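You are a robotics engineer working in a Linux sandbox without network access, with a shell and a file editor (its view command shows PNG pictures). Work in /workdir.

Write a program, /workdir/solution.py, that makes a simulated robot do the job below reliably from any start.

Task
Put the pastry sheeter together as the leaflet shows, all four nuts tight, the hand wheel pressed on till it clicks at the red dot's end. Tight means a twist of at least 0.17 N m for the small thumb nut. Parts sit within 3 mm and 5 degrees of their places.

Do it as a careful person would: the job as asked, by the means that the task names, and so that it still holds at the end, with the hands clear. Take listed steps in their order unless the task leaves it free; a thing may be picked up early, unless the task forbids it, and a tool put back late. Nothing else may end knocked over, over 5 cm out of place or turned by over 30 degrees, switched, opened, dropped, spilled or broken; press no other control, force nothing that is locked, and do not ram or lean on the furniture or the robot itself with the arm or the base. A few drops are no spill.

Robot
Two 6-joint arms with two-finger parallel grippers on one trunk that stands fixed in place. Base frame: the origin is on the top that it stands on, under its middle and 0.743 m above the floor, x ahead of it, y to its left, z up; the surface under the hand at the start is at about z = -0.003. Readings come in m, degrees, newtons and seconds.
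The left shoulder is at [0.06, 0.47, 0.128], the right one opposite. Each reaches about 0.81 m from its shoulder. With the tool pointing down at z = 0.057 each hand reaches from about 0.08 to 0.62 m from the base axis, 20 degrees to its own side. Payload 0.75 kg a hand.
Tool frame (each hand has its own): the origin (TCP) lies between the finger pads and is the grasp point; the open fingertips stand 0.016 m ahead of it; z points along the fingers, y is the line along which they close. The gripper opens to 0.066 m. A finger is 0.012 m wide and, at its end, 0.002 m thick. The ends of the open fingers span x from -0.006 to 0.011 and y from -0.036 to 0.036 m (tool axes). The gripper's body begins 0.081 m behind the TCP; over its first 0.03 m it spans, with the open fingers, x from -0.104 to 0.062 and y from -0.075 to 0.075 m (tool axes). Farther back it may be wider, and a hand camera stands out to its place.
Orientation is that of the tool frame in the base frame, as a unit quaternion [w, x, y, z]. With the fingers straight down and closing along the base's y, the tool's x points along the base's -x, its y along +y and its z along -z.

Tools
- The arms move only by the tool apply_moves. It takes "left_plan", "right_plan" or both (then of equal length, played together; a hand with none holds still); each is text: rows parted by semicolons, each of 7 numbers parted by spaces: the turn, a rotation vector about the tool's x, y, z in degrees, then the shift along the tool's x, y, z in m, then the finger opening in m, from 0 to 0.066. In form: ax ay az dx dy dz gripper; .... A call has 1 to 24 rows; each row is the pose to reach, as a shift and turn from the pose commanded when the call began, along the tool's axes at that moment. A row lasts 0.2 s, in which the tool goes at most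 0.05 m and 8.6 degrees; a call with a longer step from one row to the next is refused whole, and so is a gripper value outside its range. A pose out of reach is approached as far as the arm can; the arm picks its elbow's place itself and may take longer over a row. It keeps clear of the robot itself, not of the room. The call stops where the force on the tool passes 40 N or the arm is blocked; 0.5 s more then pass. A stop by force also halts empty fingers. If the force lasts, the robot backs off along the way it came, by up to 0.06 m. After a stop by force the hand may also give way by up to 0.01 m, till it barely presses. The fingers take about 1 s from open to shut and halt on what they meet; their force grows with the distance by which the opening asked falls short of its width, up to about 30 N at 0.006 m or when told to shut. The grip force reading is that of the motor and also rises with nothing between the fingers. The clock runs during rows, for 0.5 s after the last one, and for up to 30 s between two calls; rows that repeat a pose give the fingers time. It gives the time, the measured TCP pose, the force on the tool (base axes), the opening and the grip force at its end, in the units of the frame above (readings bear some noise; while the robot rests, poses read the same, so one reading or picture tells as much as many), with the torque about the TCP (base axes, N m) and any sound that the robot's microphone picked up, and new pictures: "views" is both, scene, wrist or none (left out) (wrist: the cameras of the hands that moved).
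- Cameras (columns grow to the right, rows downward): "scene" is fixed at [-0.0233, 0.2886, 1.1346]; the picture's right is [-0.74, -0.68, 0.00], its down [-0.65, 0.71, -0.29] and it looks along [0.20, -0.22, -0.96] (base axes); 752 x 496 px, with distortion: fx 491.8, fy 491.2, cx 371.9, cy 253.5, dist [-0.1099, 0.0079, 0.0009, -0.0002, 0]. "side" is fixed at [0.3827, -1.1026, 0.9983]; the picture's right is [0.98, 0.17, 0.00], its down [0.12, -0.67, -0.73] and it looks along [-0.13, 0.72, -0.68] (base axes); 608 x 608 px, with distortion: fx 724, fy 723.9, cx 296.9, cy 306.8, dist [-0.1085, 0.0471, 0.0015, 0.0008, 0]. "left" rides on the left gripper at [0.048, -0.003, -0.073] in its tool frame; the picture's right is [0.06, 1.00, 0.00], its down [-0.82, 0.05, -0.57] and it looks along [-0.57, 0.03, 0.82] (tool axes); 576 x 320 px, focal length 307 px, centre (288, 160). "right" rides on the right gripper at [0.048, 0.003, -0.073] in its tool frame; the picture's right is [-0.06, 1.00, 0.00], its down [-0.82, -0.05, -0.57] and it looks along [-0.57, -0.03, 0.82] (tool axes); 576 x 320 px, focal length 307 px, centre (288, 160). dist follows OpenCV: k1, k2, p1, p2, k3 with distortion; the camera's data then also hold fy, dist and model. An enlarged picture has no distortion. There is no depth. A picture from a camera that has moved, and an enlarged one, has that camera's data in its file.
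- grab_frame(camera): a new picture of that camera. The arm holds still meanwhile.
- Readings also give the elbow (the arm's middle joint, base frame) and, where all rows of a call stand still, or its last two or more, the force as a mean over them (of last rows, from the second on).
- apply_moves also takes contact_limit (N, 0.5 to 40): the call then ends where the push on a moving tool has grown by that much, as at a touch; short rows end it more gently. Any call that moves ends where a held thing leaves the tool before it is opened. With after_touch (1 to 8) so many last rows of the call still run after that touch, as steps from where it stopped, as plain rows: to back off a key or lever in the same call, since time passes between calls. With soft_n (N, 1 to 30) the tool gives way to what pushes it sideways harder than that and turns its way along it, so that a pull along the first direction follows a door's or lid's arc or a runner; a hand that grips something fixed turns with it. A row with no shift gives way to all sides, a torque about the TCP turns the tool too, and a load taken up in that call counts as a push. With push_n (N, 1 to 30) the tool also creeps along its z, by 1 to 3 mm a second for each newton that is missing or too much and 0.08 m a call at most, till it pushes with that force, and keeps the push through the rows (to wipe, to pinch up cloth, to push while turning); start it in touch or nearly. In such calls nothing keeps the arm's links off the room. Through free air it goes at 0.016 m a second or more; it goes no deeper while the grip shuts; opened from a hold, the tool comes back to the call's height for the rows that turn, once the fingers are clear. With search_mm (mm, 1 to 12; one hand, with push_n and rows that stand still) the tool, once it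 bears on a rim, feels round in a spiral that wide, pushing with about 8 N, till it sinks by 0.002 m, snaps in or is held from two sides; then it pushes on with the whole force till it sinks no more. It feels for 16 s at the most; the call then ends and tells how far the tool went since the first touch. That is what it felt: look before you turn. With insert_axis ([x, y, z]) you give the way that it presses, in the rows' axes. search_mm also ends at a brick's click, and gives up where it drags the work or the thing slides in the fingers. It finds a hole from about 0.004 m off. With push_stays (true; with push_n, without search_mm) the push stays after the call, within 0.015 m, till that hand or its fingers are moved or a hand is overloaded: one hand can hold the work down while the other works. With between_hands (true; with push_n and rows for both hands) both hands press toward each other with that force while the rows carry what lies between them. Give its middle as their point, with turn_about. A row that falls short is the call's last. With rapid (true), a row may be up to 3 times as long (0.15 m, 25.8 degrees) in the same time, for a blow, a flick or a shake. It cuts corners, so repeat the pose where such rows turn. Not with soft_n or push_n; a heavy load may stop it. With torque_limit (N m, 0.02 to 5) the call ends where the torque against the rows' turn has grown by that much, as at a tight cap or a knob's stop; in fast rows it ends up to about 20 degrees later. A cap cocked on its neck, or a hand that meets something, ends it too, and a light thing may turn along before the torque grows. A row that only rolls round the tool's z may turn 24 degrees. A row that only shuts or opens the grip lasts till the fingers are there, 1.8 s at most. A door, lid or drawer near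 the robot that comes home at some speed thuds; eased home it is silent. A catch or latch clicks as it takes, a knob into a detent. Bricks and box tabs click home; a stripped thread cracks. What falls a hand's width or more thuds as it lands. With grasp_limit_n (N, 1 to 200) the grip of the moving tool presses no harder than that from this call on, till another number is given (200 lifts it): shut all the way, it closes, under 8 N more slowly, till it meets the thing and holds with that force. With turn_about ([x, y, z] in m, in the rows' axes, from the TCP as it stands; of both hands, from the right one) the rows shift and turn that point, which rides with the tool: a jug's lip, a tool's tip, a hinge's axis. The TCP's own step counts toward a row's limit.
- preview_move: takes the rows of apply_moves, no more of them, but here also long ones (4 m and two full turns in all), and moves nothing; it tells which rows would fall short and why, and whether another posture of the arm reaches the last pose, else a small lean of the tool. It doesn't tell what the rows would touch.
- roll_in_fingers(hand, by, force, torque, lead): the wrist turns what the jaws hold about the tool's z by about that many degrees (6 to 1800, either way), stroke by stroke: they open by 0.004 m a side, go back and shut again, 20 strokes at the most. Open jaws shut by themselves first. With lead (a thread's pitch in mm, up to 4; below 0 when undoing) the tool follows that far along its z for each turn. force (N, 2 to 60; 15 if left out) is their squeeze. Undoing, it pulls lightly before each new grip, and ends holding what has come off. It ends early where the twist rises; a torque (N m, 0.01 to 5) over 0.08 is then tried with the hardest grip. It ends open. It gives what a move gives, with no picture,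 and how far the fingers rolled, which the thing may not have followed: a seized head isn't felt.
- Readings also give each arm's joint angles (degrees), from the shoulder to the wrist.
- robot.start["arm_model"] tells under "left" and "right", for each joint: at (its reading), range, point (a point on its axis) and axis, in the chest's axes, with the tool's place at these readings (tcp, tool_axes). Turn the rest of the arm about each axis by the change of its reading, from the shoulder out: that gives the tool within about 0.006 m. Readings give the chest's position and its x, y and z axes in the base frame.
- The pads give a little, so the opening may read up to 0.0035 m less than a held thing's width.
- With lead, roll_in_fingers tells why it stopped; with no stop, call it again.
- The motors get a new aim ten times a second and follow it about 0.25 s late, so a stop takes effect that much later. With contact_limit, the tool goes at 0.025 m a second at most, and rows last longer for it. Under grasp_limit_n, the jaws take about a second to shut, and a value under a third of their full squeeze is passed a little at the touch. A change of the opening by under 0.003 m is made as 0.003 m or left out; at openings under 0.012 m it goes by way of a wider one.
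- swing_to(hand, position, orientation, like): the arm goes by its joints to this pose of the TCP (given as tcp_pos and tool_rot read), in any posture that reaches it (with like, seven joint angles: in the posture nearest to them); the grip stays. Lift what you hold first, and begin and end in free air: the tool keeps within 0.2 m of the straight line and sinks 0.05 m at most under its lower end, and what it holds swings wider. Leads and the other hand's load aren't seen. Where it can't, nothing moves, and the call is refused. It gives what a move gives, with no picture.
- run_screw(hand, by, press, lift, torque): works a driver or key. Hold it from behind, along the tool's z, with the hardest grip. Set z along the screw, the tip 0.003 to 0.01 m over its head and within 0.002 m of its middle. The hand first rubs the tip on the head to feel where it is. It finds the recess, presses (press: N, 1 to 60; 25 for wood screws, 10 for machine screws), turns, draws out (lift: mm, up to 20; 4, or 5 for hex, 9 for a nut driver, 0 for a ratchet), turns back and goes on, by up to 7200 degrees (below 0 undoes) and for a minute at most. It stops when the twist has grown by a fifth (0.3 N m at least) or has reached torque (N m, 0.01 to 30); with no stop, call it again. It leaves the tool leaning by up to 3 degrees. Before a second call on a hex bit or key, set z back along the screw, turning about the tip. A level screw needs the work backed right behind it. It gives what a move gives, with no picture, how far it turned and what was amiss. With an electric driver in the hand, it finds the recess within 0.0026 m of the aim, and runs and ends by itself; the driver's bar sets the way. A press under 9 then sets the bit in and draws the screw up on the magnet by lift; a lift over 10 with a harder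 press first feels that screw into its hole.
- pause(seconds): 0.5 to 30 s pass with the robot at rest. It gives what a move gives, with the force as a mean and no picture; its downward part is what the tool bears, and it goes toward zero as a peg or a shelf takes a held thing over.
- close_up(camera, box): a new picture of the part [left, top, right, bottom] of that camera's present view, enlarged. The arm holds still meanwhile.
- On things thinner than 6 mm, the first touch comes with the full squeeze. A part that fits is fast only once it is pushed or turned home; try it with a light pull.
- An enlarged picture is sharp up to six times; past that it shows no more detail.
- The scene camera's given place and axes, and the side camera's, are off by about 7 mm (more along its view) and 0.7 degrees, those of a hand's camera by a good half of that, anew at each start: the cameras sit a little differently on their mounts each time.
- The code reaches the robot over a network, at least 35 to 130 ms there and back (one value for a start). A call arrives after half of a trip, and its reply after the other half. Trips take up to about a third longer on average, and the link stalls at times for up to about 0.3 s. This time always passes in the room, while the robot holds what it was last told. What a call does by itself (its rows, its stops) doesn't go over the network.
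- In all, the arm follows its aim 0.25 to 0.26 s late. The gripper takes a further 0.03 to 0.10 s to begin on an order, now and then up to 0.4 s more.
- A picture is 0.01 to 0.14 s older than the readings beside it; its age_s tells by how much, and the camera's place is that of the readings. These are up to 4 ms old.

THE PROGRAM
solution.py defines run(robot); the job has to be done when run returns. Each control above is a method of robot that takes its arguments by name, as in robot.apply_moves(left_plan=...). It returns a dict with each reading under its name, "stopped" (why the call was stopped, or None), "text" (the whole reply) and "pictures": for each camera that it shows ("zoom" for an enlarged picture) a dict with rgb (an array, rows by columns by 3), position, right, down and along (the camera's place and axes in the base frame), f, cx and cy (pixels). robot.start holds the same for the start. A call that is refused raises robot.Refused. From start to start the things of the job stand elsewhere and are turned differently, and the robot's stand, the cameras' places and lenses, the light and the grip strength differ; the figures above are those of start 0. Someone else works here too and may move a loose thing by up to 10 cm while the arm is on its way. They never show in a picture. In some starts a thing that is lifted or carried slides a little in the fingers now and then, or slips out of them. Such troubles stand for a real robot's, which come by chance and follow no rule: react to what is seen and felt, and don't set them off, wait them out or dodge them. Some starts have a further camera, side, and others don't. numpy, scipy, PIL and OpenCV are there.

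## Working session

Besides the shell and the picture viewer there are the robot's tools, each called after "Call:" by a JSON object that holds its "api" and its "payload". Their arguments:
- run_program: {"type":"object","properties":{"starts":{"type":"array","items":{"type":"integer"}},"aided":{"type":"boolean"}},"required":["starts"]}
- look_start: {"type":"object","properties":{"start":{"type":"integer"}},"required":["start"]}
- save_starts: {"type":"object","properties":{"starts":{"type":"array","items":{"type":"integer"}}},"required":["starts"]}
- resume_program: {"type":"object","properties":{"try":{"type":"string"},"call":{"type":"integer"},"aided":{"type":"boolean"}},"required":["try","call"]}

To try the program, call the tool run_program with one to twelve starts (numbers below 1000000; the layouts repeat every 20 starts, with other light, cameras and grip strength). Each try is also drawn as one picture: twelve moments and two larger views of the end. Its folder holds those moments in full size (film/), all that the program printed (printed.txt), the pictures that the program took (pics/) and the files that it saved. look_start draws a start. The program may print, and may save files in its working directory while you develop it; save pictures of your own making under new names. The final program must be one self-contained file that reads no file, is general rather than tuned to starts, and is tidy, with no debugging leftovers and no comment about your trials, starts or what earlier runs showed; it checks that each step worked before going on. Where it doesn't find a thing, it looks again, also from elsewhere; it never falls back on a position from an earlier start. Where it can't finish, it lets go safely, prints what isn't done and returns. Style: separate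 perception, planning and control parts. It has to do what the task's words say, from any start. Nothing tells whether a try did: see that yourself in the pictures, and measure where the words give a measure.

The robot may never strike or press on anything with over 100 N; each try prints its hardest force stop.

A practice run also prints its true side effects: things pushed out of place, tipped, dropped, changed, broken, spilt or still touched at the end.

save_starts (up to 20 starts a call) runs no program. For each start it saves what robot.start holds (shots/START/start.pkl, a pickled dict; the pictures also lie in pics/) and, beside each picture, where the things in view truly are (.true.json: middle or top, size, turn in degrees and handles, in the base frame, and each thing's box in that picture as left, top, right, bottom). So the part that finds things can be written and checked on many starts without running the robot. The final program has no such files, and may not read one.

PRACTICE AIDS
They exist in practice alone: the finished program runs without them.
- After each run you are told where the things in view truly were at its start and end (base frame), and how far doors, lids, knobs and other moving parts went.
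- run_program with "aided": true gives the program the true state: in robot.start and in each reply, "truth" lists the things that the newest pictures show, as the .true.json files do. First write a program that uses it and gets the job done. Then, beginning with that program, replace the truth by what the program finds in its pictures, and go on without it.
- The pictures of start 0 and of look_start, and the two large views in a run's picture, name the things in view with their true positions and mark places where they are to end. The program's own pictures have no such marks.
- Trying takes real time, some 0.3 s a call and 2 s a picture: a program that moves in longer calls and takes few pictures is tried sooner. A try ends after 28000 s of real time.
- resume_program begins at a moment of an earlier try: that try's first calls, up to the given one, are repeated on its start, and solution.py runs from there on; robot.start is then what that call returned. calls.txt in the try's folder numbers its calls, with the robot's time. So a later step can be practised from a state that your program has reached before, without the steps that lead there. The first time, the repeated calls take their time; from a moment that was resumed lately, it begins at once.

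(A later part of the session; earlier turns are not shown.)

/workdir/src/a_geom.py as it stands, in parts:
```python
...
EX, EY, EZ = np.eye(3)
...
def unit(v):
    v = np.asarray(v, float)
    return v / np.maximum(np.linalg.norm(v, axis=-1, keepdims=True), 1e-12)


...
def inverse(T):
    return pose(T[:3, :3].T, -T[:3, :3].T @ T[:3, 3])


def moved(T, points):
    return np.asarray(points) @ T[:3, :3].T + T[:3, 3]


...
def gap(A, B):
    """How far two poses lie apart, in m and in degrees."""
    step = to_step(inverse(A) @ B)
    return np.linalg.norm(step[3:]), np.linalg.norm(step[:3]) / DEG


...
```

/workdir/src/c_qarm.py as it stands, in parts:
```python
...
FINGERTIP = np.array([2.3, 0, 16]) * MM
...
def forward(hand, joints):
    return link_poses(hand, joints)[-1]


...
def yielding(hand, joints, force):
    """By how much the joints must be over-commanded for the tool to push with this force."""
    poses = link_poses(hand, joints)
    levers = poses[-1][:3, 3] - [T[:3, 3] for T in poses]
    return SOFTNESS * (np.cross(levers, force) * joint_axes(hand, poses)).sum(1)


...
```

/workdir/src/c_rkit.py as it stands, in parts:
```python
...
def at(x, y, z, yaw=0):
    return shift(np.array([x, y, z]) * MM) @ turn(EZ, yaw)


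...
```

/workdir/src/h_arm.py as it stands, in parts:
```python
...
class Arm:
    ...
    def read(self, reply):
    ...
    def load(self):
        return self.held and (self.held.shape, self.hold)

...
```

```bash
cd /workdir && cat dev/lr.sh; dev/lr.sh 51.43 1640 1720 | cut -c1-220 | head -120
```

```text
#!/bin/bash
# lr.sh run.start from to [f] : log between two calls
d=$(ls -d /workdir/runs/$(printf %03d ${1%.*})_start${1#*.}); awk -F'[][]' -v a=$2 -v b=$3 '$2+0>=a && $2+0<=b' $d/log.txt | grep -v "${4:-fit#}\|^$\|CHECKPOINT" | tr -s ' ' | sed 's/\[ /[/g; s/ \]/]/g; s/^\[\([0-9]*\) [0-9]*s\]/\1/; s/\. / /g; s/\.\]/]/g; s/0\./\./g' | cut -c1-170
1640 z=49 err [3.1 .1 1.1 .7 8.4 -15.2] F [0 3 -2] slip [3 .6 -3] 
1650 > apply_moves stopped in row 2 (right hand): the arm was blocked; the commanded pose is now the measured one [32 17 0 90 31 85 -120] [72 38 0 68 1 60 88]
1651 PRESSED right 1N clicks 0 F [-1 0 2]
1656 z=49 err [2.6 -.5 -.3 .6 6.5 -15.3] F [-1 0 -6] slip [2.7 .5 -3.2] 
1659 z=49 err [2.3 -.4 0 .5 6.6 -15.5] F [0 4 -4] slip [2.7 .6 -3.2] 
1662 z=49 err [2.2 -.4 -.3 .6 6.2 -15.4] F [1 1 -6] slip [2.8 .6 -3.2] 
1670 > apply_moves stopped in row 2 (right hand): the arm was blocked; the commanded pose is now the measured one [32 17 0 90 31 85 -120] [71 37 0 70 3 58 90]
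1671 PRESSED right 1N clicks 0 F [-1 -0 2]
1676 z=49 err [1.4 -.8 -.9 .9 6.8 -14.4] F [-1 0 -6] slip [3 .5 -3.2] 
1679 z=49 err [6.3 -8.1 .8 2.7 9.7 -1.4] F [-1 -4 -6] slip [1.9 -.9 -3.6] 
1682 z=49 err [2.6 -.9 -.6 .6 6.7 -14.2] F [2 4 -3] slip [11.4 -1.1 -3.6] 
1689 > apply_moves stopped in row 2 (right hand): the arm was blocked; the commanded pose is now the measured one [32 17 0 90 31 85 -120] [74 35 0 73 -9 54 99]
1690 PRESSED right 1N clicks 0 F [-1 -0 2]
1693 SETBACK the wheel does not go into its place
1694 PLAN seat: wheel right lean 16 drop 3 span 0 at [.13 0 .05] .1s
1701 WATCH from [25 -181 175]
1706 z=80 err [.3 .3 .7 2.8 -.2 .6] F [1 6 0] slip [8.6 .3 -4.5] 
1709 z=58 err [.7 .1 .1 -1.5 .9 -1.3] F [-1 0 0] slip [8.7 .5 -5] 
1712 z=49 err [.5 -0 .3 -1 .3 -2.2] F [1 1 2] slip [8.8 .6 -5.1] 
1715 z=49 err [.3 -0 .3 -.8 -.1 -1.2] F [2 7 -1] slip [8.9 .6 -5.1] 
1718 z=49 err [.2 0 .3 -.5 .1 .8] F [2 4 -1] slip [8.9 .7 -5.2] 
```

```bash
cd /workdir && cat dev/x_go.py | head -120; cat dev/z_debug.py | head -150
```

```text
_run,_ready,_fit,_Job=run,Job.get_ready,Job.fit,Job
def ready(job):
    if not BLOB: _ready(job); checkpoint(job,'survey')
def fit(job,kind,seat):
    D.setbacks=0
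    t=_fit(job,kind,seat); checkpoint(job,f'{len(job.world.seated)} {kind}'); return t
Job.get_ready,Job.fit=ready,fit
def run(robot):
    global Job
    robot=Spy(robot)
    try:
        job=restore(robot,BLOB) if BLOB else _Job(robot)
        Job=lambda r:job
        _run(robot); log('END',job.shortcomings()); final_truth(job)
    except Exception: log('CRASH',traceback.format_exc())
def final_truth(job):
    w=job.world; out={}
    for name in job.eyes.corrections:
        p=job.eyes.whole(name); px=p.pixels(moved(w.frame.where,w.frame.shape.points))
        save('end_'+name,job.eyes.enlarged(name,p,px.min(0)-22,px.max(0)+22).rgb)
    pickle.dump((world_state(w),D.truth),open('end.pkl','wb'))
# ---------------------------------------------------------------- debug harness
import pickle, time, os, traceback, base64, zlib
np.set_printoptions(precision=2, suppress=True, linewidth=200)
class D: keys=set(); f=None; calls=0; n=0; t=0; truth=None; pics=True; depth=0; raw=True
def show(T):
    s=to_step(T); return np.r_[s[:3]/DEG, s[3:]/MM]
def log(*a):
    if D.f is None: D.f=open('log.txt','w')
    print(f'[{D.calls} {D.t:.0f}s]',*a,file=D.f,flush=True)
class Spy:
    def __init__(s,robot): s.r=robot; s.start=robot.start; s.Refused=robot.Refused; D.truth=robot.start.get('truth')
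    def __getattr__(s,n):
        def call(**k):
            try: r=getattr(s.r,n)(**k)
            except s.r.Refused as e: log('REFUSED',n,e); raise
            D.calls+=1; D.t=r.get('time_s',D.t)
            if r.get('truth'): D.truth=r['truth']
            extra=[l for l in r['text'].split('\n') if l.strip() and not l.startswith(('time_s','left_','right_','chest','truth','stops so far')) and 'joints allow' not in l]
            if n not in ('grab_frame','close_up') and (extra or r['stopped']): log('   >',n,' | '.join(extra)[:400],*([np.round(r[h+'_joint angles']) for h in HANDS] if re.search('leant|reach|blocked',r['text']) else []))
            return r
        return call
def overlay(pic, groups, screens=(), up=2):
    im = cv2.resize(pic.rgb, None, fx=up, fy=up, interpolation=cv2.INTER_CUBIC)
    for members, where in groups:
        p,t,rim = visible_edges(pic, members, where, screens)
        px,n = drawn(pic, where, p, t)
        for a,b,r in zip(px,n,rim):
            d=b[::-1]*(1,-1)*0.8
            cv2.line(im, tuple(((a*up-0.5-d)*16).astype(int)), tuple(((a*up-0.5+d)*16).astype(int)), (255,0,255) if r else (0,255,255), 1, cv2.LINE_AA, 4)
    return im
def save(name,im): cv2.imwrite(name+'.jpg',im[...,::-1],[cv2.IMWRITE_JPEG_QUALITY,85])
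_shape_of,_hand_shape,_fingertips=shape_of,hand_shape,fingertips
def _tag(fn,name):
    def g(*a):
        s=fn(*a); s.tag=(name,tuple(x if isinstance(x,(str,int)) else float(x) for x in a)); return s
    return g
shape_of,hand_shape,fingertips=_tag(_shape_of,'shape_of'),_tag(_hand_shape,'hand_shape'),_tag(_fingertips,'fingertips')
def pic_data(p):
    key=zlib.crc32(p.rgb); new=key not in D.keys; D.keys.add(key)
    c=p.camera; return dict(key=key,png=new and cv2.imencode('.jpg',p.rgb,[cv2.IMWRITE_JPEG_QUALITY,96,cv2.IMWRITE_JPEG_SAMPLING_FACTOR,cv2.IMWRITE_JPEG_SAMPLING_FACTOR_444])[1].tobytes(),f=p.f,cx=p.centre[0],cy=p.centre[1],right=c[:3,0],down=c[:3,1],along=c[:3,2],position=c[:3,3])
finger_shape=_tag(finger_shape,'finger_shape')
_locate=locate
def locate(pictures,members,prior,covariance,screens=(),*a,**k):
    fit=_locate(pictures,members,prior,covariance,screens,*a,**k); D.n+=1; D.score=fit.score
    tag=lambda s:getattr(s,'tag',None)
    log(f'   fit#{D.n} {tag(members[0][0])[1][0]} s={fit.score:.2f}/{fit.closure:.2f} n={fit.count} st={fit.strain:.1f}',show(inverse(prior)@fit.where))
    with open('fits.pkl','ab') as f:
        pickle.dump(dict(n=D.n,pics=[pic_data(p) for p in pictures],members=[(tag(s),T) for s,T in members],prior=prior,cov=covariance,screens=[(tag(s),T,g) for s,T,g in screens if tag(s)],where=fit.where,score=fit.score,truth=D.truth),f)
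    return fit
def trace(cls,name,fmt):
    fn=getattr(cls,name)
    def g(*a,**k):
        r=fn(*a,**k); log(fmt(r,*a,**k)); return r
    setattr(cls,name,g)
trace(Job,'inspect',lambda r,s,things:f' IDENT {things[0].kind} {(things[0].middle[:2]*1000).round()} '+(f'face {face_of(r[0])} {(r[0].middle[:2]*1000).round()} {vs_truth(s.world,r[0],inverse(s.world.frame.where)@r[0].where)}' if r else 'NO'))
_is_gone=Eyes.is_gone
def is_gone(s,search,t):
    r=_is_gone(s,search,t); r and log(' GONE',t.kind); return r
Eyes.is_gone=is_gone
def _setback(s,m):
    Exception.__init__(s,m); log('SETBACK',m); D.setbacks=getattr(D,'setbacks',0)+1
    if D.setbacks>9: raise RuntimeError('too many setbacks')
Setback.__init__=_setback
def lean(T): return angle_between(T[:3,2],-EZ)
TN={'pan':'flour pan','blue block':'blue gap block','steel roller':'steel drive roller','white roller':'white upper roller','bar':'clamp bar','board':'feed board','guard':'finger guard','nut':'small thumb nut','wheel':'hand wheel'}
def vs_truth(world,thing,where):
    """truth minus belief: x y z (mm, frame axes) and yaw"""
    th=D.truth or []; f=[t for t in th if 'frame' in t['name']]; c=[t for t in th if t['name']==TN.get(thing.kind,thing.kind)]
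    if not f or not c: return ''
    f=f[0]; W=shift([*f['centre'][:2],f['foot_top_z'][0]+FEET*world.kit.scale])@turn(EZ,f['yaw'])
    m=moved(W@where,thing.shape.middle); t=min(c,key=lambda t:np.linalg.norm(t['centre']-m))
    return 'T'+str(np.r_[W[:3,:3].T@(t['centre']-m)/MM,(t['yaw']-heading((W@where)[:3,0])+45)%90-45].round(1))
trace(Handler,'bring',lambda r,s,goal,*a,**k:f'  z={goal[2,3]/MM:.0f} err {r.round(1)} F {s.arm.force.round(0).astype(int)} slip {show(s.arm.hold@s.arm.grip.tool)[[1,3,5]].round(1)} {vs_truth(s.world,s.arm.held,goal@from_step(r*UNITS)@s.twin)}')
trace(Handler,'post_watch',lambda r,s,*a:f' WATCH from {(s.watch.wide.camera[:3,3]/MM).round(0)}')
for n in ('pick_up','take_over'): trace(Handler,n,lambda r,s,c:f' PICKED {c.thing.kind} w={s.arm.width/MM:.1f}/{c.grip.width/MM:.1f} off {show(s.arm.hold@c.grip.tool).round(1)}')
trace(Handler,'seat',lambda r,s,c:f' SEATED {c.thing.kind} {show(inverse(c.where@c.twin)@c.thing.where).round(1)} s={D.score:.2f} ok={int(r)} {vs_truth(s.world,c.thing,c.where)}')
trace(Job,'look_in_frame',lambda r,s,t,seat:f' RELOOK {t.kind} {show(inverse(seat)@t.where).round(1)}')
trace(Arm,'press',lambda r,s,d,n,f:f' PRESSED {s.hand} {-s.force@d:.0f}N clicks {s.clicks} F {s.force.round(0)}')
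trace(Handler,'nut_height',lambda r,s,*a:f'  nut at {r:.1f} F {s.arm.force.round(0)}')
trace(Handler,'twist',lambda r,s,n,span,tq:f'   twist {span} {tq} {r}')
_next_step=next_step
def next_step(world,*a,**k):
    t=time.process_time(); c=_next_step(world,*a,**k)
    log('PLAN',c and f'{c.action}: {c.thing.kind} {c.hand} lean {lean((world.frame.where@c.where@c.twin if c.action=="seat" else c.where)@c.grip.tool):.0f} drop {c.drop/MM:.0f} span {c.span:.0f} at {c.where[:3,3]}','%.1fs'%(time.process_time()-t)); return c
def world_state(w):
    th=lambda t:t and (t.kind,t.shape.tag,t.where,t.doubt,t.proof,t.fast)
    return dict(walls=(w.outward,w.extent),level=w.level,scale=w.kit.scale,frame=th(w.frame),leaflet=th(w.leaflet),**{n:[th(t) for t in getattr(w,n)] for n in ('loose','stands','seated')})
def world_from(s,w):
    th=lambda t:t and Thing(t[0],shape_of(*t[1][1]),*t[2:])
    w.outward,w.extent=s.get('walls') or (np.array([s['leaflet'][2][:3,0],EY,-EY]),np.array([s['leaflet'][2][:3,0]@s['leaflet'][2][:3,3]+.195,.56,.6])); w.level=s['level']; w.kit=Kit(s['scale']); w.frame=th(s['frame']); w.leaflet=th(s['leaflet'])
    for n in ('loose','stands','seated'): setattr(w,n,[th(t) for t in s[n]])
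    return w
ARM_KEYS='offsets flex mount aim aim_known opening'.split()
def checkpoint(job,label):
    st=dict(world=world_state(job.world),corr=job.eyes.corrections,arms={h:({k:getattr(a,k) for k in ARM_KEYS},a.lag.__dict__) for h,a in job.arms.items()})
    job.robot.apply_moves(left_plan=f'0 0 0 0 0 0 {job.arms["left"].opening}',views='both') if False else job.robot.pause(seconds=0.5)
    with open('states.pkl','ab') as f: pickle.dump((D.calls,label,st),f)
    log('CHECKPOINT',D.calls,label)
def restore(robot,blob):
    calls,label,st=pickle.loads(zlib.decompress(base64.b64decode(blob)))
    fake=dict(rgb=np.zeros((8,8,3)),f=1,cx=0,cy=0,right=EX,down=EY,along=EZ,position=EX)
    robot.start=dict(robot.start,pictures={k:fake for k in ('left','right',*st['corr'])})
    job=Job(robot); world_from(st['world'],job.world); job.eyes.corrections=st['corr']; D.calls=calls
    for h,(a,l) in st['arms'].items(): job.arms[h].__dict__.update(a); job.arms[h].lag.__dict__.update(l)
    return job
def true_frame(th):
    f=[t for t in th if 'frame' in t['name']][0]
    nom={'sheeter frame':499,'flour pan':207,'steel drive roller':288.3,'white upper roller':268.3,'feed board':226.1,'finger guard':195.2}
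    k=sum(sum(t['size']) for t in th if t['name'] in nom)/sum(nom[t['name']] for t in th if t['name'] in nom)*1000
    return shift([*f['centre'][:2],f['foot_top_z'][0]])@turn(EZ,f['yaw']),k
_follow,_learn=Arm.follow,Lag.learn
def follow(s,path,touching=False,**o):
    a=s.joints; D.lag=None; r=_follow(s,path,touching,**o)
    if D.lag:
        with open('moves.pkl','ab') as f: pickle.dump((D.calls,s.hand,a,path[-1],s.joints,len(path),s.force,*D.lag),f)
    return r
def learn(s,t,se,l): D.lag=(t,se,l,s.expected(t,se)); _learn(s,t,se,l)
Arm.follow,Lag.learn=follow,learn
```

```bash
cd /workdir && dev/lr.sh 51.43 1570 1640 | head -50; echo ....; dev/lr.sh 51.43 1720 2010 | head -120
```

```text
1572 PICKED wheel w=11.8/13.0 off [-.2 2.4 -.6 -.3 -.4 -1.4]
1572 PLAN seat: wheel right lean 15 drop 3 span 0 at [.13 0 .05] .1s
1577 WATCH from [23 -177 180]
1582 z=80 err [.8 .4 0 -3.6 -.4 -1.9] F [1 6 -1] slip [1.2 .7 -2.8] 
1585 z=80 err [.7 .6 -0 -1.8 -.7 -1.5] F [2 6 0] slip [1 .7 -2.7] 
1588 z=58 err [-.1 .1 .5 -1.9 -1.6 0] F [0 0 0] slip [1.6 1 -3.3] 
1591 z=49 err [.1 .4 0 -2 -.5 -.1] F [0 1 1] slip [1.5 1.2 -3.5] 
1594 z=49 err [.5 .4 0 -1.8 1 -1.2] F [1 5 -3] slip [1.5 1.3 -3.5] 
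1597 z=49 err [.2 .4 -0 -1.6 .6 -.2] F [2 6 -1] slip [1.5 1.5 -3.6] 
1600 z=49 err [.1 -0 -.1 .5 -.1 -.3] F [0 1 -2] slip [1.5 1.6 -3.6] 
1603 z=49 err [-.5 -0 .3 7.1 -4 4.7] F [-2 0 1] slip [1.5 1.7 -3.7] 
1606 z=49 err [.2 -.1 -.1 -.6 -1.2 -.3] F [2 6 -1] slip [1.6 1.7 -3.6] 
1609 z=49 err [-.9 -.5 .1 -.5 -.9 -.2] F [4 6 0] slip [1.9 .9 -3.4] 
1612 z=49 err [.1 .5 .3 4.2 .2 -.3] F [-2 -6 -1] slip [1.7 1.2 -3.6] 
1615 z=49 err [.3 -.1 -.2 -.1 -.1 .2] F [2 6 -1] slip [1.7 1.3 -3.7] 
1618 z=49 err [.2 .2 .3 4.6 .2 -.4] F [0 3 -1] slip [1.6 1.5 -3.7] 
1621 z=52 err [-46.2 4.6 -.9 -16.3 -24 -89.3] F [-2 -3 4] slip [3 -.1 -2] 
1624 z=52 err [-44 7.6 -3.4 -26.8 -21.7 -93.8] F [-7 -16 6] slip [3 -.1 -2] 
1627 z=52 err [-44.1 7.7 -3.2 -27.7 -21.4 -94.2] F [-8 -17 3] slip [3 -.1 -2] 
1631 z=52 err [5.1 -.2 -.3 -1.9 9.9 -15.2] F [0 4 -3] slip [2.9 .4 -3.1] 
1634 z=49 err [3.2 -.1 1 .8 8.1 -14.7] F [0 6 -1] slip [3 .4 -3.1] 
1637 z=49 err [3.1 .2 .8 .5 7.8 -15.2] F [2 5 -3] slip [2.9 .5 -3] 
1640 z=49 err [3.1 .1 1.1 .7 8.4 -15.2] F [0 3 -2] slip [3 .6 -3] 
....
1721 z=49 err [.1 .1 0 -.3 .3 -.9] F [1 3 0] slip [9 .8 -5.2] 
1724 z=49 err [.2 .1 0 -.3 .6 -.1] F [-2 -2 -1] slip [9 .9 -5.2] 
1727 z=49 err [.3 .3 .6 2.4 1 .9] F [-1 -1 -2] slip [8.9 1.1 -5.2] 
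1730 z=49 err [.8 -.2 .7 1.6 .2 .2] F [-2 -4 0] slip [9.4 .1 -4] 
1739 > apply_moves stopped in row 2 (right hand): the arm was blocked; the commanded pose is now the measured one [31 17 0 90 31 85 -120] [74 35 0 70 -7 56 98]
1740 PRESSED right 0N clicks 0 F [-0 -1 -0]
1745 z=49 err [.2 .3 -0 1.4 .6 -.8] F [1 4 1] slip [9.7 .8 -5] 
1752 > apply_moves stopped in row 2 (right hand): the arm was blocked; the commanded pose is now the measured one [31 17 0 90 31 85 -120] [75 35 0 71 -9 55 100]
1753 PRESSED right 1N clicks 0 F [-1 -1 0]
1758 z=49 err [.3 -.2 0 .9 .4 -1] F [-2 -7 3] slip [1.2 .9 -5.4] 
1765 > apply_moves stopped in row 2 (right hand): the arm was blocked; the commanded pose is now the measured one [31 17 0 90 31 85 -120] [75 35 0 70 -10 56 101]
1766 PRESSED right 1N clicks 0 F [-1 -1 2]
1769 SETBACK the wheel does not go into its place
1769 PLAN seat: wheel right lean 21 drop 3 span 0 at [.13 0 .05] .2s
1776 WATCH from [26 -182 173]
1781 z=80 err [.2 -0 -0 .5 -0 .9] F [-1 -5 -2] slip [7.1 .8 -4.8] 
1784 z=58 err [.7 -.3 0 -1 -.5 .3] F [0 1 1] slip [7.2 .8 -5] 
1787 z=49 err [.5 .2 .4 -.5 .6 .4] F [2 5 -1] slip [7.3 .8 -5] 
1790 z=49 err [.3 .2 0 -.9 -0 .5] F [1 4 0] slip [7.4 .9 -5.1] 
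1793 z=49 err [-0 .2 0 2.4 0 -.1] F [1 5 -1] slip [7.4 1.1 -5.2] 
1796 z=49 err [.1 -.2 .6 8.1 -.3 -.2] F [-4 -6 0] slip [7.4 1.2 -5.2] 
1799 z=49 err [.3 -.2 .8 2.4 -.1 .5] F [-1 -3 -3] slip [7.7 .7 -4.6] 
1808 > apply_moves stopped in row 2 (right hand): the arm was blocked; the commanded pose is now the measured one [31 17 0 91 31 85 -120] [74 36 0 69 -5 57 96]
1809 PRESSED right 1N clicks 0 F [-1 -1 0]
1814 z=49 err [.3 -.2 .5 1.1 .1 -.6] F [-2 -7 2] slip [8.1 1.1 -5.4] 
1821 > apply_moves stopped in row 2 (right hand): the arm was blocked; the commanded pose is now the measured one [31 17 0 91 31 85 -120] [74 36 0 68 -6 57 98]
1822 PRESSED right 0N clicks 0 F [-0 -1 1]
1827 z=49 err [-.4 .4 .5 1 -.1 -.4] F [1 3 1] slip [7.8 1.3 -5.6] 
1834 > apply_moves stopped in row 2 (right hand): the arm was blocked; the commanded pose is now the measured one [31 17 0 91 31 85 -120] [74 35 0 70 -7 56 99]
1835 PRESSED right 0N clicks 0 F [-1 -2 1]
1838 SETBACK the wheel does not go into its place
1838 PLAN seat: wheel right lean 34 drop 3 span 0 at [.13 0 .05] .1s
1845 WATCH from [48 -150 224]
1850 z=80 err [.3 .1 -.1 .8 .1 -.6] F [1 5 -1] slip [5.1 .7 -3.8] 
1853 z=58 err [.7 .5 .5 .3 -.6 .1] F [-1 1 1] slip [5.1 .8 -3.9] 
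1856 z=49 err [-.8 .2 .5 -.3 -.9 -.5] F [0 0 0] slip [5.2 1 -4.1] 
1859 z=49 err [.3 .2 -.2 -.6 .6 -1.2] F [-1 -4 -1] slip [5 1 -4.1] 
1862 z=49 err [-.3 -.1 .1 .9 -1.9 3.6] F [0 4 -1] slip [5 1.1 -4.2] 
1865 z=49 err [-.9 -.2 .2 -1.1 -.8 -.1] F [0 0 1] slip [5.2 .9 -4.2] 
1868 z=49 err [.1 -0 -.2 -.1 -.4 -.5] F [0 -4 0] slip [5.1 1 -4.2] 
1871 z=49 err [.2 -.1 -.6 1 .9 -.3] F [1 6 -2] slip [5.3 1.3 -4.7] 
1874 z=49 err [.6 -0 -.1 1.8 .9 -.6] F [-1 -2 0] slip [5.3 1.5 -5] 
1887 PRESSED right 0N clicks 0 F [-0 -0 -2]
1893 z=49 err [-4.5 -1.2 6.5 76.8 -18.1 31.9] F [0 -3 0] slip [5.3 .8 -4] 
1897 z=49 err [-4.7 -.4 7 75.9 -17.7 31.1] F [0 1 0] slip [5.2 .9 -4.2] 
1901 z=49 err [-5.4 -1.4 7 77.2 -2.7 33.3] F [0 -2 0] slip [5.4 .9 -4.4] 
1905 > apply_moves right hand out of reach, approached as far as the arm can: row 1 (row 1: the arm would meet the robot's body; short by .015 m and 1.0 degrees) [40 12 0
1906 PRESSED right -3N clicks 0 F [2 -4 -1]
1916 z=49 err [2.3 .8 0 8.8 .2 -1.4] F [-2 -4 -1] slip [5.4 1.3 -4.7] 
1919 z=49 err [1.1 .2 .4 1.8 0 -5.5] F [1 5 -1] slip [5.2 1.4 -4.7] 
1922 z=49 err [1.2 -.1 .4 1.9 -.1 -6.2] F [0 4 -2] slip [5.2 1.5 -4.7] 
1930 > apply_moves stopped in row 2 (right hand): the arm was blocked; the commanded pose is now the measured one [40 12 0 88 19 85 -106] [72 29 0 88 -2 33 95]
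1931 PRESSED right 0N clicks 0 F [-0 -2 2]
1934 SETBACK the wheel does not go into its place
1934 PLAN seat: wheel right lean 33 drop 3 span 0 at [.13 0 .05] 2.1s
1941 WATCH from [49 -152 223]
1946 z=80 err [.5 .3 -.1 -.2 .9 -1.4] F [0 -4 0] slip [5.8 .9 -3.8] 
1949 z=58 err [1.3 .1 .5 .2 2.2 -.6] F [0 1 0] slip [5.8 1 -3.9] 
1952 z=58 err [.7 .2 .5 0 .6 -1] F [2 4 0] slip [5.7 1 -4] 
1955 z=49 err [.4 .6 .1 1.1 .4 -.3] F [0 1 1] slip [5.7 1.2 -4] 
1958 z=49 err [.1 -.1 .1 -.1 .7 -.5] F [0 5 -2] slip [5.7 1.3 -4.1] 
1961 z=49 err [-.1 .2 .2 3.6 -.9 -.6] F [-2 -3 0] slip [5.7 1.5 -4.2] 
1964 z=49 err [-0 .3 .2 1.5 .3 -.1] F [2 4 -2] slip [5.8 1.5 -4.2] 
1967 z=49 err [-0 .1 .4 4.2 -1.2 -.2] F [-2 -2 1] slip [5.9 1.6 -4.3] 
1970 z=49 err [0 .1 .4 .1 .2 -.1] F [2 5 -1] slip [5.9 1.6 -4.3] 
1973 z=49 err [-2 -0 .4 2.4 -1.9 .6] F [-2 -2 -3] slip [6.2 1.3 -5] 
1976 z=49 err [.6 0 .1 1.4 .5 -.2] F [-3 -4 -1] slip [6.2 1.3 -5.1] 
1985 > apply_moves stopped in row 2 (right hand): the arm was blocked; the commanded pose is now the measured one [40 12 0 88 19 85 -107] [72 27 0 87 -4 33 97]
1986 PRESSED right 0N clicks 0 F [-0 -0 3]
1991 z=49 err [-.3 .4 .3 1.4 .6 -.9] F [-1 4 0] slip [5.9 1.3 -5] 
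1999 > apply_moves stopped in row 2 (right hand): the arm was blocked; the commanded pose is now the measured one [40 12 0 88 19 85 -107] [72 27 0 89 -4 31 98]
2000 PRESSED right 1N clicks 0 F [-1 1 3]
2005 z=49 err [.3 .1 .1 1.6 1.1 -1.3] F [2 3 0] slip [5.9 1.2 -4.7] 
2008 z=49 err [.4 -.4 .3 1.7 .4 -.8] F [-1 -1 1] slip [5.9 1.2 -4.6] 
```

```bash
cd /workdir && sed -n '1731,1741p' runs/051_start43/calls.txt | cut -c1-330; dev/lr.sh 51.43 2008 2040; grep -n "def yielding" -B6 -A14 src/c_qarm.py; grep -h "PRESSED" -B1 runs/051_start*/log.txt | cut -c1-150 | grep -v "^--" | awk '{print}' | grep -v "z=" | head -50
```

```text
1731 2743.8 s apply_moves
1732 2744.8 s apply_moves
1733 2745.9 s apply_moves
1734 2746.9 s apply_moves
1735 2747.9 s apply_moves
1736 2749.0 s apply_moves
1737 2750.0 s apply_moves
1738 2751.1 s apply_moves
1739 2752.3 s apply_moves
1740 2753.4 s apply_moves
1741 2753.5 s grab_frame
2008 z=49 err [.4 -.4 .3 1.7 .4 -.8] F [-1 -1 1] slip [5.9 1.2 -4.6] 
2016 > apply_moves heard: snap | stopped in row 2 (right hand): the arm was blocked; the commanded pose is now the measured one [40 12 0 88 19 85 -107] [72 26 0 90 -2 29 
2017 PRESSED right 1N clicks 1 F [-1 -2 2]
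2021 SEATED wheel [0 0 0 0 0 0] s=.49 ok=1 
2026 END []
64-    masses = np.array([mass for mass, _ in MASSES])
65-    centres = np.array([moved(T, centre) for T, (_, centre) in zip(poses, MASSES)])
66-    levers = [masses[index:] @ (centres[index:] - T[:3, 3]) for index, T in enumerate(poses)]
67-    return (np.cross(levers, -9.81 * EZ) * joint_axes(hand, poses)).sum(1)
68-
69-
70:def yielding(hand, joints, force):
71-    """By how much the joints must be over-commanded for the tool to push with this force."""
72-    poses = link_poses(hand, joints)
73-    levers = poses[-1][:3, 3] - [T[:3, 3] for T in poses]
74-    return SOFTNESS * (np.cross(levers, force) * joint_axes(hand, poses)).sum(1)
75-
76-
77-@functools.lru_cache(maxsize=None)
78-def fixtures():
79-    """The camera mast, the feet of the arms and their plates, each with its pose and the berth to give it."""
80-    uprights = [cylinder((0, 0, 0), (0, 0, 30), 56, "black", pitch=8),
81-                box((-32, 32), (-30, 30), (0, 65), "black", pitch=8),
82-                cylinder((0, 0, 20), (-190, 0, 700), 22, "black", pitch=8),
83-                cylinder((-190, -45, 700), (-190, 45, 700), 45, "black", pitch=20)]
84-    uprights += [cylinder((60, s * 470, 0), (60, s * 470, height), radius, "black", pitch=15)
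[1486 2605s]    > apply_moves heard: snap
[1487 2606s]  PRESSED right 1N clicks 1 F [-1. -1.  2.]
[1689 2651s]    > apply_moves heard: snap
[1690 2652s]  PRESSED right -2N clicks 1 F [2. 2. 2.]
[1609 2591s]    > apply_moves heard: snap
[1610 2592s]  PRESSED left 2N clicks 1 F [-4.  2.  1.]
[1515 2497s]    > apply_moves heard: snap | stopped in row 2 (right hand): the arm was blocked; the commanded pose is now the measured one [ 38.  34. 
[1516 2498s]  PRESSED right 2N clicks 1 F [ 2.  1. -0.]
[1742 2852s]  PRESSED right 2N clicks 0 F [-1. -2.  6.]
[1757 2864s]    > apply_moves heard: snap
[1758 2865s]  PRESSED right 4N clicks 1 F [-2. -4.  3.]
[1468 2432s]  PRESSED right 6N clicks 0 F [-2. -6.  7.]
[1478 2440s]    > apply_moves heard: snap
[1479 2440s]  PRESSED right 4N clicks 1 F [-2. -4.  6.]
[1650 2655s]    > apply_moves stopped in row 2 (right hand): the arm was blocked; the commanded pose is now the measured one [  32.   17.    0.   90. 
[1651 2656s]  PRESSED right 1N clicks 0 F [-1.  0.  2.]
[1670 2677s]    > apply_moves stopped in row 2 (right hand): the arm was blocked; the commanded pose is now the measured one [  32.   17.    0.   90. 
[1671 2678s]  PRESSED right 1N clicks 0 F [-1. -0.  2.]
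[1689 2697s]    > apply_moves stopped in row 2 (right hand): the arm was blocked; the commanded pose is now the measured one [  32.   17.    0.   90. 
[1690 2698s]  PRESSED right 1N clicks 0 F [-1. -0.  2.]
[1739 2752s]    > apply_moves stopped in row 2 (right hand): the arm was blocked; the commanded pose is now the measured one [  31.   17.    0.   90. 
[1740 2753s]  PRESSED right 0N clicks 0 F [-0. -1. -0.]
[1752 2764s]    > apply_moves stopped in row 2 (right hand): the arm was blocked; the commanded pose is now the measured one [  31.   17.    0.   90. 
[1753 2765s]  PRESSED right 1N clicks 0 F [-1. -1.  0.]
[1765 2776s]    > apply_moves stopped in row 2 (right hand): the arm was blocked; the commanded pose is now the measured one [  31.   17.    0.   90. 
[1766 2777s]  PRESSED right 1N clicks 0 F [-1. -1.  2.]
[1808 2825s]    > apply_moves stopped in row 2 (right hand): the arm was blocked; the commanded pose is now the measured one [  31.   17.    0.   91. 
[1809 2826s]  PRESSED right 1N clicks 0 F [-1. -1.  0.]
[1821 2837s]    > apply_moves stopped in row 2 (right hand): the arm was blocked; the commanded pose is now the measured one [  31.   17.    0.   91. 
[1822 2838s]  PRESSED right 0N clicks 0 F [-0. -1.  1.]
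[1834 2849s]    > apply_moves stopped in row 2 (right hand): the arm was blocked; the commanded pose is now the measured one [  31.   17.    0.   91. 
[1835 2850s]  PRESSED right 0N clicks 0 F [-1. -2.  1.]
[1887 2906s]  PRESSED right 0N clicks 0 F [-0. -0. -2.]
[1905 2943s]    > apply_moves right hand out of reach, approached as far as the arm can: row 1 (row 1: the arm would meet the robot's body; short by 0
[1906 2944s]  PRESSED right -3N clicks 0 F [ 2. -4. -1.]
[1930 2989s]    > apply_moves stopped in row 2 (right hand): the arm was blocked; the commanded pose is now the measured one [  40.   12.    0.   88. 
[1931 2990s]  PRESSED right 0N clicks 0 F [-0. -2.  2.]
[1985 3049s]    > apply_moves stopped in row 2 (right hand): the arm was blocked; the commanded pose is now the measured one [  40.   12.    0.   88. 
[1986 3050s]  PRESSED right 0N clicks 0 F [-0. -0.  3.]
[1999 3062s]    > apply_moves stopped in row 2 (right hand): the arm was blocked; the commanded pose is now the measured one [  40.   12.    0.   88. 
[2000 3063s]  PRESSED right 1N clicks 0 F [-1.  1.  3.]
[2016 3076s]    > apply_moves heard: snap | stopped in row 2 (right hand): the arm was blocked; the commanded pose is now the measured one [  40.   12
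[2017 3077s]  PRESSED right 1N clicks 1 F [-1. -2.  2.]
[1641 2720s]    > apply_moves heard: snap
[1642 2721s]  PRESSED right 2N clicks 1 F [ 0. -2.  3.]
```

```bash
cd /workdir && head -12 dev/t35.py; cat > dev/t36.py <<'E'
import sys; sys.path.insert(0,'dev')
exec(''.join(open(f).read() for f in sorted(__import__('glob').glob('src/*.py'))))
import pickle
np.set_printoptions(precision=2,suppress=True)
def states(d):
    f=open(d+'/states.pkl','rb'); out=[]
    while True:
        try: out.append(pickle.load(f))
        except EOFError: return out
for d,q,shares in (('runs/051_start43',[74,35,70,-7,56,98],(16,18,15,17.5)),('runs/051_start43',[72,27,88,-4,32,97],(16,18,17.5,20))):
    W=states(d)[-1][2]['world']['frame'][2]
    q=np.array(q,float); T=forward('right',q)
    seat=W@at(128,0,48.5)
    aside=unit(moved(inverse(seat)@T,0.6*FINGERTIP)*(0,1,1))
    print(T[:3,3],aside,W[:3,0])
    for n in shares:
        e=yielding('right',q,-n*W[:3,:3]@(EX+0.65*aside)); print(n,e,gap(T,forward('right',q+e)))
E
python3 dev/t36.py; grep -n SOFTNESS src/*.py; grep -h "blocked" runs/0[45]*/log.txt | cut -c1-60 | wc -l
```

```text
exec(open('/workdir/dev/lib.py').read())
np.set_printoptions(precision=2,linewidth=200)
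for a in sys.argv[1:]:
    for c,h,s,g,r,n,F,t,se,l,ex in stream(rundir(a)+'/moves.pkl'):
        d=g-s
        if np.abs(d).max()<25: print(c,h[0],n,'d',d[:5],'err',(r-g)[:5],'lag',l[1:3],l[4:5],'mm',((forward(h,r)-forward(h,g))[:3,3]/MM).round(1))
[0.24 0.08 0.07] [ 0.   -0.33  0.95] [-0.97  0.23  0.  ]
16 [-6.54  1.16  1.05 -1.96  1.62  0.  ] (np.float64(0.07494772138057841), np.float64(7.549269110844538))
18 [-7.36  1.31  1.18 -2.2   1.83  0.  ] (np.float64(0.08422138118401451), np.float64(8.491008791743113))
15 [-6.13  1.09  0.98 -1.84  1.52  0.  ] (np.float64(0.07030227492899248), np.float64(7.078222564226847))
17.5 [-7.16  1.27  1.15 -2.14  1.78  0.  ] (np.float64(0.08190514983590716), np.float64(8.255618749646361))
[0.24 0.07 0.07] [ 0.  -0.1  1. ] [-0.97  0.23  0.  ]
16 [-6.4   1.18  0.97 -1.3   1.52  0.  ] (np.float64(0.06990645029351487), np.float64(7.077582595462438))
18 [-7.19  1.32  1.09 -1.46  1.71  0.  ] (np.float64(0.07855860321859263), np.float64(7.960941300800538))
17.5 [-7.    1.29  1.06 -1.42  1.66  0.  ] (np.float64(0.07639755025854338), np.float64(7.740133448895452))
20 [-7.99  1.47  1.21 -1.62  1.9   0.  ] (np.float64(0.08718929293045707), np.float64(8.843954546495908))
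src/c_qarm.py:13:SOFTNESS = np.array([0.7, 0.2, 0.25, 0.8, 1.2, 3])      # degrees for each N m
src/c_qarm.py:74:    return SOFTNESS * (np.cross(levers, force) * joint_axes(hand, poses)).sum(1)
19
```

```bash
cd /workdir && dev/lr.sh 51.43 1872 1916 xxx | cut -c1-120 | head -60
```

```text
1873 fit#1722 frame s=.48/.53 n=82 st=.9 [.07 -.02 .06 .91 .27 .35]
1874 fit#1723 wheel s=.53/.63 n=90 st=4.5 [.44 -.11 -.23 4.1 6.32 -5.76]
1874 fit#1724 wheel s=.64/.75 n=61 st=3.3 [.22 -.02 .04 -2.04 -1.16 -2.58]
1874 fit#1725 wheel s=.65/.80 n=59 st=1.7 [1.1 -.61 .68 -1.62 -.78 -2.6]
1874 fit#1726 wheel s=.52/.62 n=90 st=6.1 [1.91 .18 -1.15 5.38 8.42 -3.92]
1874 fit#1727 wheel s=.48/.45 n=92 st=2.6 [.6 -1.1 -.69 2.27 5.09 -1.46]
1874 fit#1728 wheel s=.63/.73 n=62 st=4.2 [2.46 .63 .29 -2.32 -1.63 -4.08]
1874 fit#1729 wheel s=.50/.59 n=92 st=3.7 [.85 -.11 -.25 3.39 5.45 -4.53]
1874 z=49 err [.6 -0 -.1 1.8 .9 -.6] F [-1 -2 0] slip [5.3 1.5 -5] 
1887 PRESSED right 0N clicks 0 F [-0 -0 -2]
1888 fit#1730 frame s=.63/.62 n=131 st=.5 [.01 .19 .07 .37 -.47 .7]
1889 fit#1731 wheel s=.55/.60 n=148 st=2.9 [.1 .15 -.3 5.7 2.63 -4.06]
1889 fit#1732 wheel s=.61/.53 n=61 st=4.0 [.24 .53 .21 -2.36 -1.25 -2.63]
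1889 fit#1733 wheel s=.71/.86 n=58 st=1.8 [.53 -.12 1.06 -1.93 -1.24 -2.69]
1889 fit#1734 wheel s=.54/.57 n=149 st=4.3 [.76 -.12 -1.38 7.29 5.23 -2.19]
1889 fit#1735 wheel s=.55/.56 n=147 st=2.7 [.42 -.35 -.75 5.78 4.29 -3.96]
1889 fit#1736 wheel s=.64/.79 n=61 st=2.9 [1.51 .69 1.24 -3.67 -1.41 -2.74]
1889 fit#1737 wheel s=.55/.56 n=149 st=3.6 [.44 -.28 -.71 7.19 4.36 -2.53]
1892 fit#1738 frame s=.79/.78 n=93 st=1.4 [.23 .1 .14 .38 .61 .99]
1893 fit#1739 wheel s=.54/.55 n=145 st=3.7 [.65 -.34 -.35 5.49 4.85 -2.98]
1893 fit#1740 wheel s=.63/.74 n=61 st=2.4 [.1 .25 .22 -1.48 -.7 -1.96]
1893 fit#1741 wheel s=.68/.86 n=58 st=1.4 [1.03 .01 .58 -1.24 -.33 -1.77]
1893 fit#1742 wheel s=.55/.55 n=144 st=4.4 [1.12 -.27 -.9 6.44 5.54 -1.82]
1893 fit#1743 wheel s=.54/.55 n=145 st=3.1 [.7 -.46 -.71 5.35 5.3 -2.79]
1893 fit#1744 wheel s=.64/.56 n=61 st=2.8 [2 .68 .86 -2.18 -1.18 -2.6]
1893 fit#1745 wheel s=.54/.57 n=145 st=3.4 [.59 -.38 -.35 5.96 4.39 -2.58]
1893 z=49 err [-4.5 -1.2 6.5 76.8 -18.1 31.9] F [0 -3 0] slip [5.3 .8 -4] 
1896 fit#1746 frame s=.74/.77 n=96 st=1.3 [-.04 .01 .22 .84 -.4 .35]
1897 fit#1747 wheel s=.56/.57 n=145 st=3.4 [.39 -.16 -.34 5.9 4.5 -3.58]
1897 fit#1748 wheel s=.64/.53 n=61 st=2.4 [.12 .11 .19 -1.4 -.79 -2.02]
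1897 fit#1749 wheel s=.66/.85 n=59 st=1.5 [.96 -.28 .71 -1.15 -.52 -2.07]
1897 fit#1750 wheel s=.56/.57 n=146 st=4.6 [1.22 -.01 -1.08 6.76 5.81 -2.2]
1897 fit#1751 wheel s=.55/.56 n=148 st=3.3 [.71 -.41 -.77 5.8 5.43 -3.37]
1897 z=49 err [-4.7 -.4 7 75.9 -17.7 31.1] F [0 1 0] slip [5.2 .9 -4.2] 
1900 fit#1752 frame s=.75/.71 n=97 st=2.1 [.15 .23 .3 .79 .39 1.04]
1901 fit#1753 wheel s=.55/.55 n=136 st=3.4 [.23 -.47 -.12 6.2 4.21 -3.31]
1901 fit#1754 wheel s=.65/.56 n=61 st=2.6 [.15 .16 .14 -1.52 -.87 -2.13]
1901 fit#1755 wheel s=.70/.84 n=59 st=1.5 [.95 -.49 .75 -1.16 -.66 -2.22]
1901 fit#1756 wheel s=.53/.52 n=140 st=4.7 [1.27 -.2 -.91 7.12 5.81 -1.76]
1901 fit#1757 wheel s=.54/.53 n=137 st=3.2 [.67 -1.06 -.61 6.1 5.31 -3.07]
1901 fit#1758 wheel s=.67/.60 n=61 st=2.9 [1.91 .8 .62 -2.69 -1.41 -2.9]
1901 fit#1759 wheel s=.55/.54 n=139 st=3.7 [.64 -.44 -.27 6.65 4.63 -2.44]
1901 z=49 err [-5.4 -1.4 7 77.2 -2.7 33.3] F [0 -2 0] slip [5.4 .9 -4.4] 
1905 > apply_moves right hand out of reach, approached as far as the arm can: row 1 (row 1: the arm would meet the robot
1906 PRESSED right -3N clicks 0 F [2 -4 -1]
1907 fit#1760 frame s=.56/.44 n=52 st=.7 [.07 .28 .06 .1 .14 1.28]
1908 fit#1761 wheel s=.00/.00 n=0 st=.0 [0 0 0 0 0 0]
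1908 fit#1762 wheel s=.65/.83 n=61 st=2.8 [.21 .16 .17 -1.61 -.97 -2.27]
1908 fit#1763 wheel s=.73/.89 n=59 st=1.5 [.9 -.36 .67 -1.32 -.76 -2.38]
1908 fit#1764 wheel s=.00/.00 n=0 st=.0 [0 0 0 0 0 0]
1908 fit#1765 wheel s=.00/.00 n=0 st=.0 [0 0 0 0 0 0]
1915 fit#1766 frame s=.42/.43 n=88 st=.5 [.05 .01 0 .06 .47 -.24]
1916 fit#1767 wheel s=.52/.57 n=119 st=5.7 [1.78 .92 -.44 5.33 8.07 -4.95]
1916 fit#1768 wheel s=.64/.69 n=61 st=3.0 [.15 -.37 -.13 -1.65 -.89 -2.48]
1916 fit#1769 wheel s=.67/.86 n=59 st=1.1 [1.05 .01 .21 -.53 .28 -.86]
1916 fit#1770 wheel s=.52/.57 n=119 st=5.9 [1.85 1.08 -.36 5.53 8.09 -4.49]
1916 fit#1771 wheel s=.52/.59 n=119 st=4.5 [1.03 1.22 -.36 5.18 8.5 -4.79]
1916 z=49 err [2.3 .8 0 8.8 .2 -1.4] F [-2 -4 -1] slip [5.4 1.3 -4.7] 
```

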